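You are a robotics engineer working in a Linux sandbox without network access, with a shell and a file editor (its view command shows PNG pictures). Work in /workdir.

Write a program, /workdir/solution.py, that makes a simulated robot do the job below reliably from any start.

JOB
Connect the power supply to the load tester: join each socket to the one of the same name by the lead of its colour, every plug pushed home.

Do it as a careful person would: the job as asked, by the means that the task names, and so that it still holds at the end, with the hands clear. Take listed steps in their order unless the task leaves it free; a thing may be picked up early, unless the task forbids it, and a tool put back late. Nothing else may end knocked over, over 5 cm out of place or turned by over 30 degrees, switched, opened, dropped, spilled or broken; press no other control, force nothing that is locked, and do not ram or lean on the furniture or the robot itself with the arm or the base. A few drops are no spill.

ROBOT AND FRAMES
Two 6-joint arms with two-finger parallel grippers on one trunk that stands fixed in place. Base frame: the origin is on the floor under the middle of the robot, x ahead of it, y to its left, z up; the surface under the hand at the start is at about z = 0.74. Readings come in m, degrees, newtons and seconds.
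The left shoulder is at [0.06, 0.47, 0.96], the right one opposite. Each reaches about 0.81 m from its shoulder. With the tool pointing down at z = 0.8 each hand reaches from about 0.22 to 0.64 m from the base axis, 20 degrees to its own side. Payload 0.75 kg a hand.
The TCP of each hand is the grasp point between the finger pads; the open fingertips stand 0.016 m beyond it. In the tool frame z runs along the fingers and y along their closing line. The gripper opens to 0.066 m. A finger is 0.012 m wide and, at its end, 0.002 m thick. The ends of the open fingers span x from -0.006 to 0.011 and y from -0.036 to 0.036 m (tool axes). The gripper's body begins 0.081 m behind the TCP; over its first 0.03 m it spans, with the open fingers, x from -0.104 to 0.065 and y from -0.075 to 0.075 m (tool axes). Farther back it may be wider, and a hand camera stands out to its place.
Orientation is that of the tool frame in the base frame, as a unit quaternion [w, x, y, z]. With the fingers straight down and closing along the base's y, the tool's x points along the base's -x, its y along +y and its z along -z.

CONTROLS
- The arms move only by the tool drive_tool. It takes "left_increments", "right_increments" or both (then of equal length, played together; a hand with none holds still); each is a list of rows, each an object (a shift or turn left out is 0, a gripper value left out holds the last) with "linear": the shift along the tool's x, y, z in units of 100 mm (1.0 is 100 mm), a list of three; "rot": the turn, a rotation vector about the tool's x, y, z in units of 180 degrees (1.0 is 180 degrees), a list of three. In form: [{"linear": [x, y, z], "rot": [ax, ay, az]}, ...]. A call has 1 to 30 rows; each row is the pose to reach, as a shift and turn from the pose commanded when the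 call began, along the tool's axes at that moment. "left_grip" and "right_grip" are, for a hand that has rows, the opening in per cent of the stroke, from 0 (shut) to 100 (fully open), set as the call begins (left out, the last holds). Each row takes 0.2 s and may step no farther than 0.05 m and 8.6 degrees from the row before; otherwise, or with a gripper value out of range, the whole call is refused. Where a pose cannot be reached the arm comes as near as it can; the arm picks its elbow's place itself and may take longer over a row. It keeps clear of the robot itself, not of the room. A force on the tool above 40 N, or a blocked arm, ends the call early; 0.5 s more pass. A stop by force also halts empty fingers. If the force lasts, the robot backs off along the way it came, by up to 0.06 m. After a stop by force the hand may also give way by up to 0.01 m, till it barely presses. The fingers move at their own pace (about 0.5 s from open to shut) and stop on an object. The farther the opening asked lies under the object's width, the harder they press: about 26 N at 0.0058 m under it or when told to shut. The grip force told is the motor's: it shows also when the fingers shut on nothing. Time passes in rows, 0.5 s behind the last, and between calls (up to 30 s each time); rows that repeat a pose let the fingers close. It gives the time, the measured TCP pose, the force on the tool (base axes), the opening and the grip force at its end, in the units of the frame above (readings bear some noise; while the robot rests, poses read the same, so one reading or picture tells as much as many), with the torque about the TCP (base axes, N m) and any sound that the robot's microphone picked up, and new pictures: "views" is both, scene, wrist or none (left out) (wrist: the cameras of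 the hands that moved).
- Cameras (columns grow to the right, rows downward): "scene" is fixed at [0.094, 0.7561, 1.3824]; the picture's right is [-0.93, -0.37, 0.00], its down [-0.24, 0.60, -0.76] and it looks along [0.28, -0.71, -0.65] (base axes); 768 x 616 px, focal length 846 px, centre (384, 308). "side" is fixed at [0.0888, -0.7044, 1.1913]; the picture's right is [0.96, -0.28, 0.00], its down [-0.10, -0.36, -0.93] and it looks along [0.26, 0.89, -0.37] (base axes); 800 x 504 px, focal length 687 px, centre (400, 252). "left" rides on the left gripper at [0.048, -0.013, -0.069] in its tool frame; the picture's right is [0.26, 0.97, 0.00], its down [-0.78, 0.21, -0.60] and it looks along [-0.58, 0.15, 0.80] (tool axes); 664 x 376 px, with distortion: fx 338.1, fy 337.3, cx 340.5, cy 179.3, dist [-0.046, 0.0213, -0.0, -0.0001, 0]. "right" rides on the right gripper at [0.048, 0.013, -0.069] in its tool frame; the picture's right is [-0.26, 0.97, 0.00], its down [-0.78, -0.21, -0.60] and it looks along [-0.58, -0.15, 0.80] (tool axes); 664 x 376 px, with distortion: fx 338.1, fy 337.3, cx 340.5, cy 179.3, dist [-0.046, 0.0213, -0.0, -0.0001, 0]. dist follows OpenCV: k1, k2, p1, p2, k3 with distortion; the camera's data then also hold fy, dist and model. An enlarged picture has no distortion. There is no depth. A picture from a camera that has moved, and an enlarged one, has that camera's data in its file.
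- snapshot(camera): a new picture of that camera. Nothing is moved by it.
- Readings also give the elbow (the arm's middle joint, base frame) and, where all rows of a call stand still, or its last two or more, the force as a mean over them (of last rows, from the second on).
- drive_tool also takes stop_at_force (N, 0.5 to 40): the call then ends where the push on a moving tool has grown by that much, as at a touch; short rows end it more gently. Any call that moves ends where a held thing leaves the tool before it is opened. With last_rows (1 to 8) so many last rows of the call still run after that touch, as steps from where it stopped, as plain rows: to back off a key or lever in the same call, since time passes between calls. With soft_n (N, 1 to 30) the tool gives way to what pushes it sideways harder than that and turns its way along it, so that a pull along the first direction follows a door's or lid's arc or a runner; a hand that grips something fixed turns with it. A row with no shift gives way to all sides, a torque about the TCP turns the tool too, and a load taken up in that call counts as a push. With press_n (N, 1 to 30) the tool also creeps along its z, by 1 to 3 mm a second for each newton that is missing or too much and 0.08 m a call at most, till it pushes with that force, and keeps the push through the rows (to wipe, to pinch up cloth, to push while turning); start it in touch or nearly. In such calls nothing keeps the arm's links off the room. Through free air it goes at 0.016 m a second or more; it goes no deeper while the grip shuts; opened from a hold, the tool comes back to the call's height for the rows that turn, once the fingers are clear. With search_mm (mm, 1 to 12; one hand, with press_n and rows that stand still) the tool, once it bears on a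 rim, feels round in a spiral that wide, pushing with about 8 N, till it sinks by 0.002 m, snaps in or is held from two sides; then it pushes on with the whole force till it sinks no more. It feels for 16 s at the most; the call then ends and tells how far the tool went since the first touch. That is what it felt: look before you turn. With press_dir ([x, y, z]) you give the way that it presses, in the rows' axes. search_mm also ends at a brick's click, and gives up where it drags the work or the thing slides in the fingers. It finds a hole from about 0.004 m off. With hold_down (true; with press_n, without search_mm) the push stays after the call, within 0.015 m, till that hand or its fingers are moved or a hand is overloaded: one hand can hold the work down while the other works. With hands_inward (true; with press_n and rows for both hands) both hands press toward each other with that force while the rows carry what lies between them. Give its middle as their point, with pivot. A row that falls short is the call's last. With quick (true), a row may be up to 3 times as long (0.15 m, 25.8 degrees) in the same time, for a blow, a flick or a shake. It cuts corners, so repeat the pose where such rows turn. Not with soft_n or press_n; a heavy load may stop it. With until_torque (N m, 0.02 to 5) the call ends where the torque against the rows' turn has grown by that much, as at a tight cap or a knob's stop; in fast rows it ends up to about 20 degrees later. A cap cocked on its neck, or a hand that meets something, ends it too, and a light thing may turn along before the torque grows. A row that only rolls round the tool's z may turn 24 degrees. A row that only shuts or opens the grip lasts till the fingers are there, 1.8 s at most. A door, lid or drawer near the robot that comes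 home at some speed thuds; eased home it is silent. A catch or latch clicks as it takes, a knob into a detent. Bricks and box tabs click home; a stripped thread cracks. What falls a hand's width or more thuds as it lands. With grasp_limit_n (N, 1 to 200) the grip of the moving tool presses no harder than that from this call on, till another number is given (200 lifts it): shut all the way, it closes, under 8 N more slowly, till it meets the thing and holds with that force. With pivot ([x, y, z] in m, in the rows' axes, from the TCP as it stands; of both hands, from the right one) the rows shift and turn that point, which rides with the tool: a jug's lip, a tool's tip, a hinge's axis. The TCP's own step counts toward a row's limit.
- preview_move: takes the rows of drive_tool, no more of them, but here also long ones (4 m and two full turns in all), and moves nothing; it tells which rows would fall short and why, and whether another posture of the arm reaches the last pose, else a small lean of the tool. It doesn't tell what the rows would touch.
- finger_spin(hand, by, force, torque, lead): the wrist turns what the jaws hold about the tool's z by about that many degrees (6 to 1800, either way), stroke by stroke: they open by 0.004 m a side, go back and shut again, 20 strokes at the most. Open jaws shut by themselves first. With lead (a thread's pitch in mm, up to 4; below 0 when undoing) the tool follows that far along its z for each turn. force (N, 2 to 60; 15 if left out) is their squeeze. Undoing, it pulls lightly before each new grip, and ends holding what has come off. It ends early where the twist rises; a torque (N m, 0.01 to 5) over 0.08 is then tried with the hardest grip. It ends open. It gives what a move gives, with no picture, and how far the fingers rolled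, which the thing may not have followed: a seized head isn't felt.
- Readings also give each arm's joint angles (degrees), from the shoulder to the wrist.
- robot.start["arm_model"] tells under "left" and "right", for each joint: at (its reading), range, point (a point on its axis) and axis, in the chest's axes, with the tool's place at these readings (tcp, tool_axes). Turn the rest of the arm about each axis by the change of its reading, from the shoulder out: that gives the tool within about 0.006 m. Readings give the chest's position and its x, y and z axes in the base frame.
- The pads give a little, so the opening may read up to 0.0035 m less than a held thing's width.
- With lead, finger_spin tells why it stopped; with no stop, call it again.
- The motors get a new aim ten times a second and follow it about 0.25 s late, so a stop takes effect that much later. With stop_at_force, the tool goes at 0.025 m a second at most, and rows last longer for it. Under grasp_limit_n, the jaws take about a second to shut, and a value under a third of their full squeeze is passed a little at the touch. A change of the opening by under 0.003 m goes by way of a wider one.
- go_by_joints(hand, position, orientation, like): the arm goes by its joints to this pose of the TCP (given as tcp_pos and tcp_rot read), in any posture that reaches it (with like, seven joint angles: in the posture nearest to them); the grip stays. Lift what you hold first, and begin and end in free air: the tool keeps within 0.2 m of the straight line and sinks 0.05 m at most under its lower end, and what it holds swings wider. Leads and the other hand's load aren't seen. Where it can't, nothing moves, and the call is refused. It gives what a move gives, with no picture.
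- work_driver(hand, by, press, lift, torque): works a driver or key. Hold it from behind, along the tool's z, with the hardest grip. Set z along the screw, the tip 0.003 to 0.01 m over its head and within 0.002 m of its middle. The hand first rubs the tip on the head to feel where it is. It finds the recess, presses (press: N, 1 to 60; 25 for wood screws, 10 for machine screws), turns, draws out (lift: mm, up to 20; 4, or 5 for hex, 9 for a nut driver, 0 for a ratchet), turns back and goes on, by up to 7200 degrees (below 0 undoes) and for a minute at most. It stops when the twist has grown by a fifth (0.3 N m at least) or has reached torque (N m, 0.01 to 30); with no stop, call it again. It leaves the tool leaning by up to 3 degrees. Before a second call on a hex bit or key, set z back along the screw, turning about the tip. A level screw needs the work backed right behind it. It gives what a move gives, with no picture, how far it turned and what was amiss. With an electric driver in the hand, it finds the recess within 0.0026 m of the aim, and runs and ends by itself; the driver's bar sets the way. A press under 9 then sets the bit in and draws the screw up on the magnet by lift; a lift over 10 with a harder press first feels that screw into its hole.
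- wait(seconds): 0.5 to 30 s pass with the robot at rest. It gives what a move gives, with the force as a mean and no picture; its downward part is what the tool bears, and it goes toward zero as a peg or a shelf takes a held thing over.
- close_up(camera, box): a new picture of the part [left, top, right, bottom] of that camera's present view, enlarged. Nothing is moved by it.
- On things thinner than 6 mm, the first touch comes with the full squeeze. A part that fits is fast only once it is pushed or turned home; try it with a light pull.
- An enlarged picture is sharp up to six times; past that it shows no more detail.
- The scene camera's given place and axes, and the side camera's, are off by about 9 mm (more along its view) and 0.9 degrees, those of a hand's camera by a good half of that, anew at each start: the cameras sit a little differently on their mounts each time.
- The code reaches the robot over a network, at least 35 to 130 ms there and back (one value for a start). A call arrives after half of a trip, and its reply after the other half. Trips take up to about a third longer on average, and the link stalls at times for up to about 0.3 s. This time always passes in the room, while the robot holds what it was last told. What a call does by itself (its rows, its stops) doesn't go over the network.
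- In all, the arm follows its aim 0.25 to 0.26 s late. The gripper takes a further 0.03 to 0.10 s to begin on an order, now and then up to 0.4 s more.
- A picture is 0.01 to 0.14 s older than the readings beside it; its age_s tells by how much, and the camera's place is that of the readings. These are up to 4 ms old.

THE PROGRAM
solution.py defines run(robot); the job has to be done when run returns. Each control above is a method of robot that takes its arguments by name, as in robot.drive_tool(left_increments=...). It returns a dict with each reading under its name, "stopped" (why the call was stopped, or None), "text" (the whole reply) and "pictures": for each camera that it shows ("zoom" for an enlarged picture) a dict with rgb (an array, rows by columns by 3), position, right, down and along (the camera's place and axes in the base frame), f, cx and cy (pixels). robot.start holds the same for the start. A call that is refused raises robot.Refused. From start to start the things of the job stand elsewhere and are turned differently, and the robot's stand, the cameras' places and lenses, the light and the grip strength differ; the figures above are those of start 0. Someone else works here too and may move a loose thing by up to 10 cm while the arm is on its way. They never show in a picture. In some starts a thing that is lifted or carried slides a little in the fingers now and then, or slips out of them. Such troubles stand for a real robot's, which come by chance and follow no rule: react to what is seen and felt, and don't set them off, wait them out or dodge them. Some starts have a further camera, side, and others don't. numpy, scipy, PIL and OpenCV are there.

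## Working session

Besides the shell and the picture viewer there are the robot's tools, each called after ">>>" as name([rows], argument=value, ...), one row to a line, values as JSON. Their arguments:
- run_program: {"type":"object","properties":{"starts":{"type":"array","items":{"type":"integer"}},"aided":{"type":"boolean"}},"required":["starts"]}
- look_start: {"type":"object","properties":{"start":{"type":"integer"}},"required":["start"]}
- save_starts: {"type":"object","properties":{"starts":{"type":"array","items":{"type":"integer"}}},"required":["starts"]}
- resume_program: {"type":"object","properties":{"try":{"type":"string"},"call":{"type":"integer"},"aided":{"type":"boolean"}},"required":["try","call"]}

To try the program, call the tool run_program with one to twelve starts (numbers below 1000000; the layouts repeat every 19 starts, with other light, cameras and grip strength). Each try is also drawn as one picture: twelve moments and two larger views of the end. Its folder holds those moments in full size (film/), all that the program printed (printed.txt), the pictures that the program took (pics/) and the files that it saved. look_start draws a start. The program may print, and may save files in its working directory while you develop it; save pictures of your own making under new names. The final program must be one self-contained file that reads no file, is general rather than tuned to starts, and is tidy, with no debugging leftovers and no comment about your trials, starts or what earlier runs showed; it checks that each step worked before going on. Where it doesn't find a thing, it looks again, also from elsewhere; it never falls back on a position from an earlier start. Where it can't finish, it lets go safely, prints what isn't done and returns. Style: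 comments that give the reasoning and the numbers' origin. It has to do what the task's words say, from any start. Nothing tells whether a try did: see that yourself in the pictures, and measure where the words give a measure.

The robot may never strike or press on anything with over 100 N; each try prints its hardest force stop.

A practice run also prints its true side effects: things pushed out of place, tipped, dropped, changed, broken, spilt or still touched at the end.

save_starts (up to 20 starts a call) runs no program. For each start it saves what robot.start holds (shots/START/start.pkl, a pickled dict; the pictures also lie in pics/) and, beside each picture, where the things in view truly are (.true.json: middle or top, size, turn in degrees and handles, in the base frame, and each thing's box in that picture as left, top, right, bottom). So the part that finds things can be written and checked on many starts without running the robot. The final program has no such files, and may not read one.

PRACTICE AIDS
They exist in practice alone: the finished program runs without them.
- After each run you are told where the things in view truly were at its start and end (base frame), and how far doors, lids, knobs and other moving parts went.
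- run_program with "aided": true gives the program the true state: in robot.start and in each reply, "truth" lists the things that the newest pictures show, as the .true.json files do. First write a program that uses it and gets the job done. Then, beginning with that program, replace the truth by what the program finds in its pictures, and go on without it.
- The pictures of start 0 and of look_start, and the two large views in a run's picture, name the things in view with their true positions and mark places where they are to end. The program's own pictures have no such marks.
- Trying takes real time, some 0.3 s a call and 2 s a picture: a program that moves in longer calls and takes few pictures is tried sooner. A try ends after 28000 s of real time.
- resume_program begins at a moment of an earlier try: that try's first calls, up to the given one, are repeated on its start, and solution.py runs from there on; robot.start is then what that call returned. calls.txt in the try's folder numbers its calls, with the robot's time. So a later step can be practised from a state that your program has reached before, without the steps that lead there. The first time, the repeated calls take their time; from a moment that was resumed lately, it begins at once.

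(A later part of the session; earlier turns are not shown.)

View /workdir/v/m.jpg

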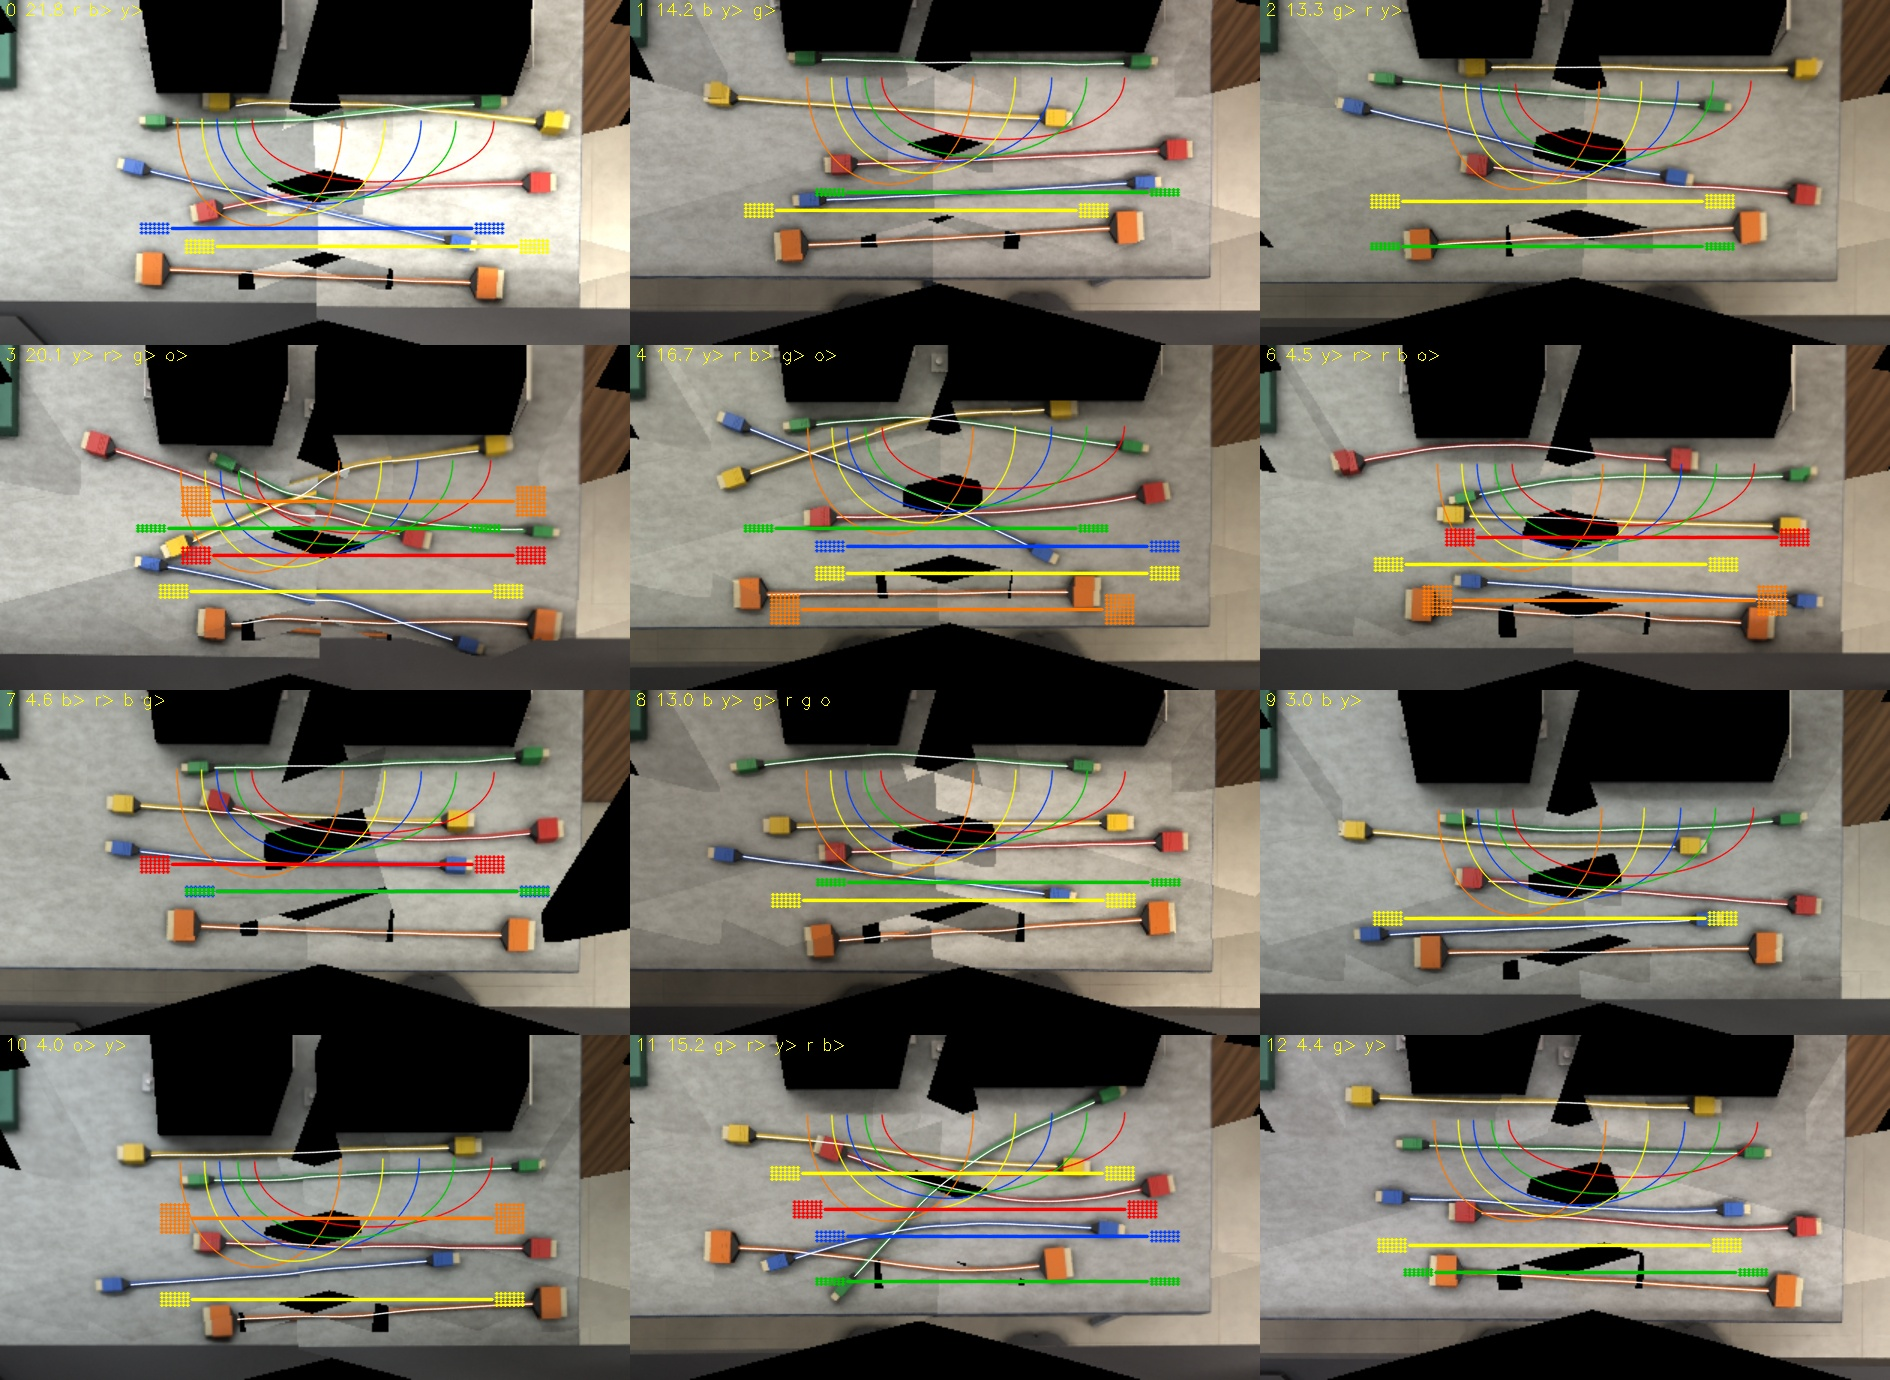

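```bash
cd /workdir; ls dev; wc -l dev/p*.py dev/old_p5.py dev/rec.py; cat dev/build.sh; cat dev/p1.py
```

```text
base.py
build.sh
e1.py
e10.py
e11.py
e12.py
e13.py
e2.py
e3.py
e4.py
e5.py
e6.py
e7.py
e8.py
e9.py
lib.py
mont.py
old_p2.py
old_p5.py
old_panelfit.py
p1.py
p2.py
p3.py
p4.py
p5.py
p6.py
p7.py
rec.py
replay.py
starts.json
t1.py
t10.py
t11.py
t12.py
t13.py
t14.py
t15.py
t16.py
t17.py
t2.py
t3.py
t4.py
t5.py
t6.py
t7.py
t8.py
t9.py
vis0.py
  145 dev/p1.py
  339 dev/p2.py
   69 dev/p3.py
  309 dev/p4.py
  131 dev/p5.py
  266 dev/p6.py
    1 dev/p7.py
  152 dev/old_p5.py
   78 dev/rec.py
 1490 total
#!/bin/bash
# build.sh [experiment]: the parts, an experiment's run() if given, and the recorder
cd /workdir; cat dev/p[0-9]*.py ${1:+dev/$1.py} dev/rec.py > solution.py; python3 -m py_compile solution.py && wc -l solution.py
import collections
import functools
import heapq
import itertools

import cv2
import numpy as np
from scipy import ndimage
from scipy.optimize import least_squares
from scipy.spatial import ConvexHull, cKDTree
from scipy.spatial.transform import Rotation

MM = 0.001
DEG = np.pi / 180
HANDS = ('left', 'right')
UP = np.array([0.0, 0.0, 1.0])


# ---------------------------------------------------------------- poses
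# A pose is a 4 x 4 matrix. A step is six numbers, a shift and a rotation
# vector, in the pose's own axes.

def pose(position=(0, 0, 0), rotation=np.eye(3)):
    T = np.eye(4)
    T[:3, :3], T[:3, 3] = rotation, position
    return T


def turn(vector):
    return cv2.Rodrigues(np.asarray(vector, float))[0]


def turned(yaw=0.0, pitch=0.0, roll=0.0):
    return turn((0, 0, yaw)) @ turn((0, pitch, 0)) @ turn((roll, 0, 0))


def inverse(T):
    return pose(-T[:3, :3].T @ T[:3, 3], T[:3, :3].T)


def stepped(T, step):
    return T @ pose(step[:3], turn(step[3:]))


def step_to(A, B):
    D = inverse(A) @ B
    return np.r_[D[:3, 3], Rotation.from_matrix(D[:3, :3]).as_rotvec()]


def between(A, B, share):
    return stepped(A, share * step_to(A, B))


def shifted(T, shift):
    return pose(shift) @ T


def place(T, points):
    return np.asarray(points) @ T[:3, :3].T + T[:3, 3]


def heading(T):
    return np.arctan2(T[1, 0], T[0, 0])


def wrap(angle):
    return (angle + np.pi) % (2 * np.pi) - np.pi


def norm(v):
    return np.linalg.norm(v, axis=-1)


def unit(v):
    return v / np.maximum(norm(v), 1e-12)[..., None]


def carried(T):
    """The matrix that turns a step of T's parent frame into the same step in T's axes."""
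    R = T[:3, :3].T
    return np.block([[R, -R @ np.cross(np.eye(3), T[:3, 3])], [np.zeros((3, 3)), R]])


def tool_axes(lean):
    """Fingers closing along y and pointing down, leaning their tips towards +x."""
    return turned(pitch=-lean) @ np.diag([-1.0, 1.0, -1.0])


class Chain:
    """One arm's kinematics, from the model that the robot gives at the start."""

    def __init__(self, model, chest):
        real = [k for k, axis in enumerate(model['axis']) if np.any(axis)]
        self.real = real
        self.limits = np.array(model['range'])[real] * DEG
        self.axes = unit(np.array(model['axis'], float)[real])
        self.points = np.array(model['point'])[real] + chest
        axes = Rotation.from_matrix(np.array(model['tool_axes']).T).as_matrix()
        self.tool = pose(np.array(model['tcp']) + chest, axes)
        # Turn every joint back to its zero, where the arm stands upright.
        back = -np.array(model['at'])[real] * DEG
        self.tool, (self.axes, self.points) = self.forward(back), self.hinges(back)
        self.shoulder, elbow, wrist = self.points[[1, 2, 4]]
        self.upper, self.fore = norm(elbow - self.shoulder), norm(wrist - elbow)
        self.crank = np.arctan2(*(elbow - self.shoulder)[[0, 2]])
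        self.wrist = place(inverse(self.tool), wrist)

    def links(self, q):
        frames, T = [], np.eye(4)
        for axis, point, angle in zip(self.axes, self.points, q):
            R = turn(axis * angle)
            T = T @ pose(point - R @ point, R)
            frames.append(T)
        return np.array(frames)

    def hinges(self, q):
        """Each joint's axis and a point on it."""
        frames = self.links(q)
        axes, points = (np.einsum('kij,kj->ki', frames[:, :3, :3], v) for v in (self.axes, self.points))
        return axes, points + frames[:, :3, 3]

    def forward(self, q):
        return self.links(q)[-1] @ self.tool

    def margin(self, q):
        """How far these angles keep every joint from its end and the wrist from going straight.
        The robot itself stays about 4 degrees short of a joint's end."""
        low, high = self.limits.T
        return min(min((q - low).min(), (high - q).min()) - 4 * DEG, q[4] - 6 * DEG)

    def joints(self, T):
        """The elbow-up joint angles for a tool pose, or None if it is too far."""
        w = place(T, self.wrist) - self.shoulder
        out, far = np.hypot(w[0], w[1]), norm(w)
        cosine = (self.upper ** 2 + far ** 2 - self.fore ** 2) / (2 * self.upper * far)
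        if abs(cosine) > 1:
            return None
        upper = np.arctan2(out, w[2]) - np.arccos(cosine)
        fore = np.arctan2(out - self.upper * np.sin(upper), w[2] - self.upper * np.cos(upper))
        swing = np.arctan2(w[1], w[0])
        M = turned(swing, fore).T @ T[:3, :3] @ self.tool[:3, :3].T
        spin = np.sign(self.axes[:, 2])
        return np.array([swing * spin[0], upper - self.crank, fore - upper + self.crank,
                         np.arctan2(M[1, 2], M[0, 2]) * spin[3], np.arccos(np.clip(M[2, 2], -1, 1)),
                         np.arctan2(M[2, 1], -M[2, 0]) * spin[5]])
```

```bash
cd /workdir; cat dev/p2.py
```

```text
# ---------------------------------------------------------------- the things
# Sizes in mm, measured in close-up pictures of the parts.

COLOURS = ('orange', 'blue', 'red', 'yellow', 'green')
DARK = len(COLOURS)  # the fingers' "colour"
# Hue and how far it may stray, in degrees. Overexposed yellow drifts to 60.
HUES = {'red': (1, 11), 'orange': (24, 9), 'yellow': (49, 14), 'green': (132, 20), 'blue': (220, 16)}
# A box's frame: on the table under the middle of its panel, x into the box.
BOXES = {'supply': (140, 150, 86), 'tester': (110, 260, 58)}  # depth, width, height
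SOCKETS = {
    'supply': {'orange': (46.7, 26.0), 'blue': (-6.0, 26.0), 'red': (-52.6, 26.0),
               'yellow': (14.3, 62.2), 'green': (-30.3, 62.2)},
    'tester': {'orange': (98.8, 27.0), 'yellow': (42.2, 27.0), 'blue': (-6.4, 27.0),
               'green': (-52.9, 27.0), 'red': (-103.5, 27.0)}}
WIDTH = {'orange': 42.4, 'blue': 17.2, 'red': 25.6, 'yellow': 21.4, 'green': 13.0}
NOSE_HEIGHT = {c: 6.0 if c == 'red' else 9.6 for c in COLOURS}
FRAME_HEIGHT = {c: 16.7 if c == 'red' else 20.4 for c in COLOURS}
FRAME_RIM = 6.6
P = dict(front=12.9, back=-12.9, r=1.2, bw=1.6, bh=5.0, tail=-21.0, tw=3.6, nose=22.6, nw=2.1, grow=-0.05, hh=6.45)
F = dict(x0=-1.5, x1=8.2, y0=0.05, t=2.6, zt=16.0, a=0.358, b=0.207, c=0.098, d=0.416)


def socket_at(box, colour):
    return np.array([0.0, *SOCKETS[box][colour]]) * MM


class Solid:
    """A convex body between two rectangles that stand across one axis. Each rectangle
    is given as its place on that axis and its ranges on the other two, in mm."""

    def __init__(self, axis, first, second):
        corners = [np.insert([u, v], axis, at) for at, us, vs in (first, second) for u in us for v in vs]
        self.corners = np.array(corners, float) * MM
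        # Corners are numbered in binary; a face is the four that agree in one bit.
        faces = [self.corners[[k for k in range(8) if (k >> bit & 1) == side]] for bit in range(3) for side in (0, 1)]
        normals = unit(np.array([np.cross(f[3] - f[0], f[2] - f[1]) for f in faces]))
        middles = np.mean(faces, 1)
        self.normals = normals * np.sign(((middles - self.corners.mean(0)) * normals).sum(1))[:, None]
        self.offsets = (self.normals * middles).sum(1)

    def outline(self, eye, pitch, trim, bevel=0.0):
        """Points on the silhouette as seen from `eye`: rows of place, direction, the way
        out and the edge's number. Corners are left out by `trim`."""
        facing, rows = self.normals @ eye > self.offsets, [np.zeros((0, 10))]
        for k, bit in itertools.product(range(8), range(3)):
            sides = [2 * b + (k >> b & 1) for b in range(3) if b != bit]
            if k >> bit & 1 or facing[sides[0]] == facing[sides[1]]:
                continue
            a, b = self.corners[[k, k | 1 << bit]]
            along, length = unit(b - a), norm(b - a) - 2 * trim * MM
            count = max(2, int(round(length / MM / pitch)))
            points = (a + b) / 2 + np.outer((np.arange(count) + 0.5) / count - 0.5, along) * length
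            ridge = self.normals[sides].sum(0)
            out = unit(np.cross(along, a - eye))
            out *= np.sign(out @ ridge)
            rows.append(np.c_[points + bevel * MM * (out - ridge), np.tile([*along, *out, 3 * k + bit], (count, 1))])
        return np.concatenate(rows)

    def entry(self, eye, points, grown=0.0):
        """Where the ray from `eye` through each point enters, as a share of the way to
        the point; infinite where it misses."""
        speed = (points - eye) @ self.normals.T
        share = (self.offsets + grown * MM - self.normals @ eye) / np.where(np.abs(speed) < 1e-12, 1e-12, speed)
        enter = np.where(speed < 0, share, 0).max(-1)
        return np.where(enter <= np.where(speed >= 0, share, np.inf).min(-1), enter, np.inf)


class Edges:
    """Points on a thing's edges, each with the edge's direction, the way out of the
    coloured patch, the edge's number and the patch's colour."""

    def __init__(self, rows):
        self.rows = rows
        self.points, self.along, self.out = rows[:, :3], rows[:, 3:6], rows[:, 6:9]
        self.segment, self.colour = rows[:, 9].astype(int), rows[:, 10].astype(int)

    def only(self, chosen):
        return Edges(self.rows[chosen])


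def tinted(rows, colour, first=0):
    return np.c_[rows[:, :9], rows[:, 9] + first, np.full(len(rows), colour)]


class Panel:
    """A box's panel. Its edges are those of the sockets' coloured frames."""
    depth = 2.5

    def __init__(self, box):
        rows = []
        for k, colour in enumerate(COLOURS):
            y, z = SOCKETS[box][colour]
            w, h = (WIDTH[colour] + FRAME_RIM) / 2, FRAME_HEIGHT[colour] / 2
            frame = Solid(0, *((x, (y - w, y + w), (z - h, z + h)) for x in (0, 1)))
            rows.append(tinted(frame.outline(socket_at(box, colour) - (1e3, 0, 0), 1.5, 2), k, 24 * k))
        self.frames = Edges(np.concatenate(rows))
        depth, width, height = BOXES[box]
        self.case = Solid(0, *((x, (-width / 2, width / 2), (0, height)) for x in (0, depth)))

    def edges(self, eye):
        return self.frames


class Plug:
    """A plug's shape, about its middle, with x along its nose: a cream nose, a coloured
    body with rounded edges, and a black boot that tapers to the cable."""
    depth = 1.5

    def __init__(self, colour):
        def section(x, half_width, half_height):
            return x, (-half_width, half_width), (-half_height, half_height)

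        self.colour, half, nose = COLOURS.index(colour), WIDTH[colour] / 2, NOSE_HEIGHT[colour] / 2
        self.body = Solid(0, section(P['back'], half + P['grow'], P['hh']), section(P['front'], half + P['grow'], P['hh']))
        self.nose = Solid(0, section(P['front'], half - P['nw'], nose), section(P['nose'], half - P['nw'], nose))
        self.boot = Solid(0, section(P['tail'], P['tw'], P['tw']), section(P['back'], half - P['bw'], P['bh']))
        self.stub = Solid(0, section(P['tail'] - 10, 2.5, 2.5), section(P['tail'], 2.5, 2.5))
        self.parts = (self.body, self.stub, self.boot, self.nose)

    def edges(self, eye):
        """Where the body's colour ends: its own silhouette, and the other parts' before it."""
        rows = self.body.outline(eye, 1.0, 1.5, P['r'])
        free = [part.entry(eye, rows[:, :3], 0.5) > 1 for part in (self.nose, self.boot)]
        found = [tinted(rows[free[0] & free[1]], self.colour)]
        for k, part in enumerate((self.nose, self.boot)):
            rows = part.outline(eye, 1.0, 1.0) * np.r_[np.ones(6), -np.ones(3), 1]
            behind = self.body.entry(eye, rows[:, :3] - 0.8 * MM * rows[:, 6:9])
            found.append(tinted(rows[(behind > 0.98) & (behind < np.inf)], self.colour, 24 * (k + 1)))
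        return Edges(np.concatenate(found))


class Fingers:
    """The two fingers at some opening, in the tool frame."""
    depth = 1.5

    def __init__(self, opening, length=30):
        def section(up, side):
            inner = opening / MM / 2 + F['y0']
            return (F['zt'] - up, (F['x0'] - F['a'] * up, F['x1'] + F['b'] * up),
                    (side * (inner + F['c'] * up), side * (inner + F['t'] + F['d'] * up)))

        self.top = (F['zt'] - length) * MM
        self.solids = [Solid(2, section(0, side), section(length, side)) for side in (-1, 1)]

    def edges(self, eye):
        rows = np.concatenate([tinted(solid.outline(eye, 1.0, 0.5), DARK, 24 * k)
                               for k, solid in enumerate(self.solids)])
        return Edges(rows[rows[:, 2] > self.top + 1e-5])


# ---------------------------------------------------------------- pictures

def colour_scores(rgb):
    """For each pixel and each of COLOURS, 0 to 1: how surely it has that colour. The last
    score is darkness, as a logarithm, so that its steps don't depend on the exposure."""
    hsv = cv2.cvtColor(np.float32(rgb) / 255, cv2.COLOR_RGB2HSV)
    vivid = np.clip((hsv[..., 1] - 0.24) / 0.16, 0, 1) * np.clip((hsv[..., 1] * hsv[..., 2] - 0.04) / 0.04, 0, 1)
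    scores = []
    for colour in COLOURS:
        hue, spread = HUES[colour]
        off = np.abs((hsv[..., 0] - hue + 180) % 360 - 180)
        scores.append(vivid * np.clip((spread - off) / 4 + 0.5, 0, 1))
    return np.stack(scores + [-np.log(np.clip(hsv[..., 2], 0.2, 0.6))], -1)


def sample(image, uv):
    uv = np.float32(uv)
    return cv2.remap(image, uv[..., 0], uv[..., 1], cv2.INTER_LINEAR, borderMode=cv2.BORDER_REPLICATE)


class View:
    """A picture with its camera's lens. `screens` lists what is known to block the sight:
    (solid, the camera's pose in that solid's frame, margin in mm)."""

    def __init__(self, picture):
        self.rgb = np.float32(picture['rgb'])
        self.size = np.array(self.rgb.shape[1::-1])
        self.f = np.array([picture['f'], picture.get('fy', picture['f'])])
        # The centre is given from the picture's corner; pixels are counted by their middles.
        self.centre = np.array([picture['cx'], picture['cy']]) - 0.5
        self.k1, self.k2 = picture.get('dist', (0, 0))[:2]
        axes = np.array([picture['right'], picture['down'], picture['along']]).T
        self.read = pose(picture['position'], Rotation.from_matrix(axes).as_matrix())
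        self.screens = []

    def project(self, X):
        xy = X[..., :2] / np.maximum(X[..., 2:], 1e-3)
        r2 = np.minimum((xy ** 2).sum(-1, keepdims=True), 3.0)
        return xy * (1 + self.k1 * r2 + self.k2 * r2 ** 2) * self.f + self.centre

    def rays(self, uv):
        bent = (np.asarray(uv, float) - self.centre) / self.f
        xy = bent
        for _ in range(4):
            r2 = (xy ** 2).sum(-1, keepdims=True)
            xy = bent / (1 + self.k1 * r2 + self.k2 * r2 ** 2)
        return unit(np.concatenate([xy, np.ones_like(xy[..., :1])], -1))

    def shows(self, X):
        """Which points, in the camera's axes, are in the picture and not hidden."""
        uv = self.project(X)
        seen = ((uv >= 3) & (uv <= self.size - 4)).all(-1) & (X[..., 2] > 0.01)
        for solid, camera, margin in self.screens:
            seen &= solid.entry(camera[:3, 3], place(camera, X), margin) >= 1
        return seen


def find_edges(view, uv, normal, colour, reach, depth):
    """Look along each normal, up to `reach` pixels, for the place where its colour ends.
    The colour is to fill `depth` pixels before it. Gives the offsets and their worth."""
    side = int(np.clip(depth, 2, 5))
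    steps = np.arange(-reach - side, reach + side + 1)
    scores = colour_scores(sample(view.rgb, uv[:, None] + steps[:, None] * normal[:, None]))
    total = np.cumsum(scores[np.arange(len(uv)), :, colour], 1)
    total = np.pad(total, ((0, 0), (1, 0)))
    fall = (2 * total[:, side:-side] - total[:, :-2 * side] - total[:, 2 * side:]) / side
    places = np.arange(fall.shape[1]) - reach - 0.5
    best = np.argmax(fall - 0.3 * (places / (reach + 1)) ** 2, 1)
    offset, worth = places[best], fall[np.arange(len(uv)), best]
    # Finer: where the pixels are half way between the colours on the two sides.
    half = min(side + 0.5, 3.0)
    steps = np.linspace(-half, half, 13)
    for _ in range(2):
        line = sample(view.rgb, uv[:, None] + (offset[:, None] + steps)[..., None] * normal[:, None])
        line = line - 0.7 * line.mean(-1, keepdims=True)
        inner, outer = line[:, :2].mean(1), line[:, -2:].mean(1)
        change = inner - outer
        share = np.einsum('nkc,nc->nk', line - outer[:, None], change) / ((change ** 2).sum(1)[:, None] + 1)
        share = np.clip(share, -0.2, 1.2)
        offset = offset + np.clip((share.mean(1) - 0.5) * 2 * half * 13 / 12, -1.5, 1.5)
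    return offset, np.clip((worth - 0.25) / 0.3, 0, 1) * np.clip(norm(change) / 12, 0, 1)


class Fit:
    """A thing's pose in a camera's axes, what the picture alone tells of it (the
    curvature and slope of its misfit for a step), and how many edge points were found."""

    def __init__(self, T, information, pull, found, expected):
        self.T, self.information, self.pull = T, information, pull
        self.found, self.expected, self.share = found, expected, found / max(expected, 1)


def fit_edges(view, thing, T, prior, spread, reaches=(4, 2, 1, 0.5)):
    """Move the pose T till the thing's edges lie on the picture's. `prior` is the pose
    believed beforehand and `spread` the covariance of a step from it. The search narrows
    through `reaches`, in mm."""
    stiffness = np.linalg.inv(spread)
    for reach in reaches:
        edges = thing.edges(inverse(T)[:3, 3])
        edges = edges.only(view.shows(place(T, edges.points)))
        points = edges.points
        if len(points) < 6:
            return Fit(T, np.zeros((6, 6)), np.zeros(6), 0, len(points))
        scale = view.f[0] * MM / place(T, points.mean(0))[2]
        pixels = int(np.clip(round(reach * scale), 2, 150))
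        uv, along, out = (view.project(place(T, points + 1e-4 * way)) for way in (0, edges.along, edges.out))
        normal = unit(along - uv)[:, ::-1] * (1, -1)
        normal *= np.where((normal * (out - uv)).sum(1) < 0, -1, 1)[:, None]
        offset, worth = find_edges(view, uv, normal, edges.colour, pixels, thing.depth * scale)
        target = uv + offset[:, None] * normal
        # The points of one edge share its error, so together they count as two or three.
        crowd = np.maximum(np.bincount(edges.segment)[edges.segment] / 2.5, 1)
        noise = np.hypot(0.2, 0.04 * scale)

        def misses(pose_):
            return ((view.project(place(pose_, points)) - target) * normal).sum(1)

        for narrowing in (0.7, 0.45, 0.3, 0.2):
            miss = misses(T)
            J = np.stack([(misses(stepped(T, d)) - miss) / 1e-5 for d in np.eye(6) * 1e-5], 1)
            band = max(pixels * narrowing, 2 * noise)
            weight = worth / (1 + (miss / band) ** 2) ** 2 / crowd / max(noise, band / 3) ** 2
            information = J.T @ (weight[:, None] * J)
            pull = J.T @ (weight * miss)
            step = -np.linalg.solve(information + stiffness, pull + stiffness @ step_to(prior, T))
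            T = stepped(T, step)
    hit = (worth > 0.3) & (np.abs(misses(T)) < max(0.9, 0.25 * scale))
    fit = Fit(T, information, pull + information @ step, int(hit.sum()), len(points))
    fit.edges, fit.hit, fit.target, fit.normal, fit.worth, fit.miss = edges, hit, target, normal, worth, misses(T) / scale  # dev
    return fit


def spread_of(shift, angle):
    return np.diag(np.r_[np.ones(3) * shift * MM, np.ones(3) * angle * DEG] ** 2)


def frame_blobs(view):
    """Hollow patches of colour, as (colour, ray to the middle, angular width)."""
    blobs, scores = [], colour_scores(view.rgb)
    for k, colour in enumerate(COLOURS):
        mask = np.uint8(scores[..., k] > 0.4)
        for contour in cv2.findContours(mask, cv2.RETR_EXTERNAL, cv2.CHAIN_APPROX_SIMPLE)[0]:
            hull = cv2.convexHull(contour)
            moments = cv2.moments(hull)
            if moments['m00'] < 40:
                continue
            middle = np.array([moments['m10'], moments['m01']]) / moments['m00']
            core = middle + 0.25 * (hull[:, 0] - middle)
            if sample(np.float32(mask), core[None]).mean() < 0.35:
                blobs.append((colour, view.rays(middle), max(cv2.minAreaRect(hull)[1]) / view.f[0]))
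    return blobs


def find_panel(view, camera, box, table):
    """Find a box by its pattern of frames, knowing only that it stands on the table and
    faces the robot. Gives its Fit, or None."""
    blobs, best, R = frame_blobs(view), None, camera[:3, :3].T
    tried = set()
    for pair in itertools.combinations(blobs, 2):
        if pair[0][0] == pair[1][0]:
            continue
        across = [np.eye(3) - np.outer(ray, ray) for _, ray, _ in pair]
        shift = -np.linalg.solve(sum(across) + 1e-9 * np.eye(3),
                                 sum(A @ R @ socket_at(box, b[0]) for A, b in zip(across, pair)))
        T = pose(shift, R)
        if shift[2] < 0.03 or abs((camera @ T)[2, 3] - table) > 0.06:
            continue
        matched = {}
        for k, (colour, ray, width) in enumerate(blobs):
            X = place(T, socket_at(box, colour))
            size = width * norm(X) / MM / (WIDTH[colour] + FRAME_RIM)
            if norm(X - ray * (X @ ray)) < 0.011 and 0.5 < size < 1.9:
                matched[colour] = k
        key = tuple(sorted(matched.values()))
        if len(matched) < 3 or key in tried:
            continue
        tried.add(key)

        def misses(step):
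            X = place(stepped(T, step), [socket_at(box, blobs[k][0]) for k in key])
            return np.r_[(unit(X) - [blobs[k][1] for k in key]).ravel() / 0.004, step[3:] / (4 * DEG)]

        near = stepped(T, least_squares(misses, np.zeros(6), loss='soft_l1', x_scale=0.01).x)
        fit = fit_edges(view, Panel(box), near, T, spread_of(40, 5))
        if fit.found > 70 and (best is None or fit.found > best.found):
            best = fit
    return best
```

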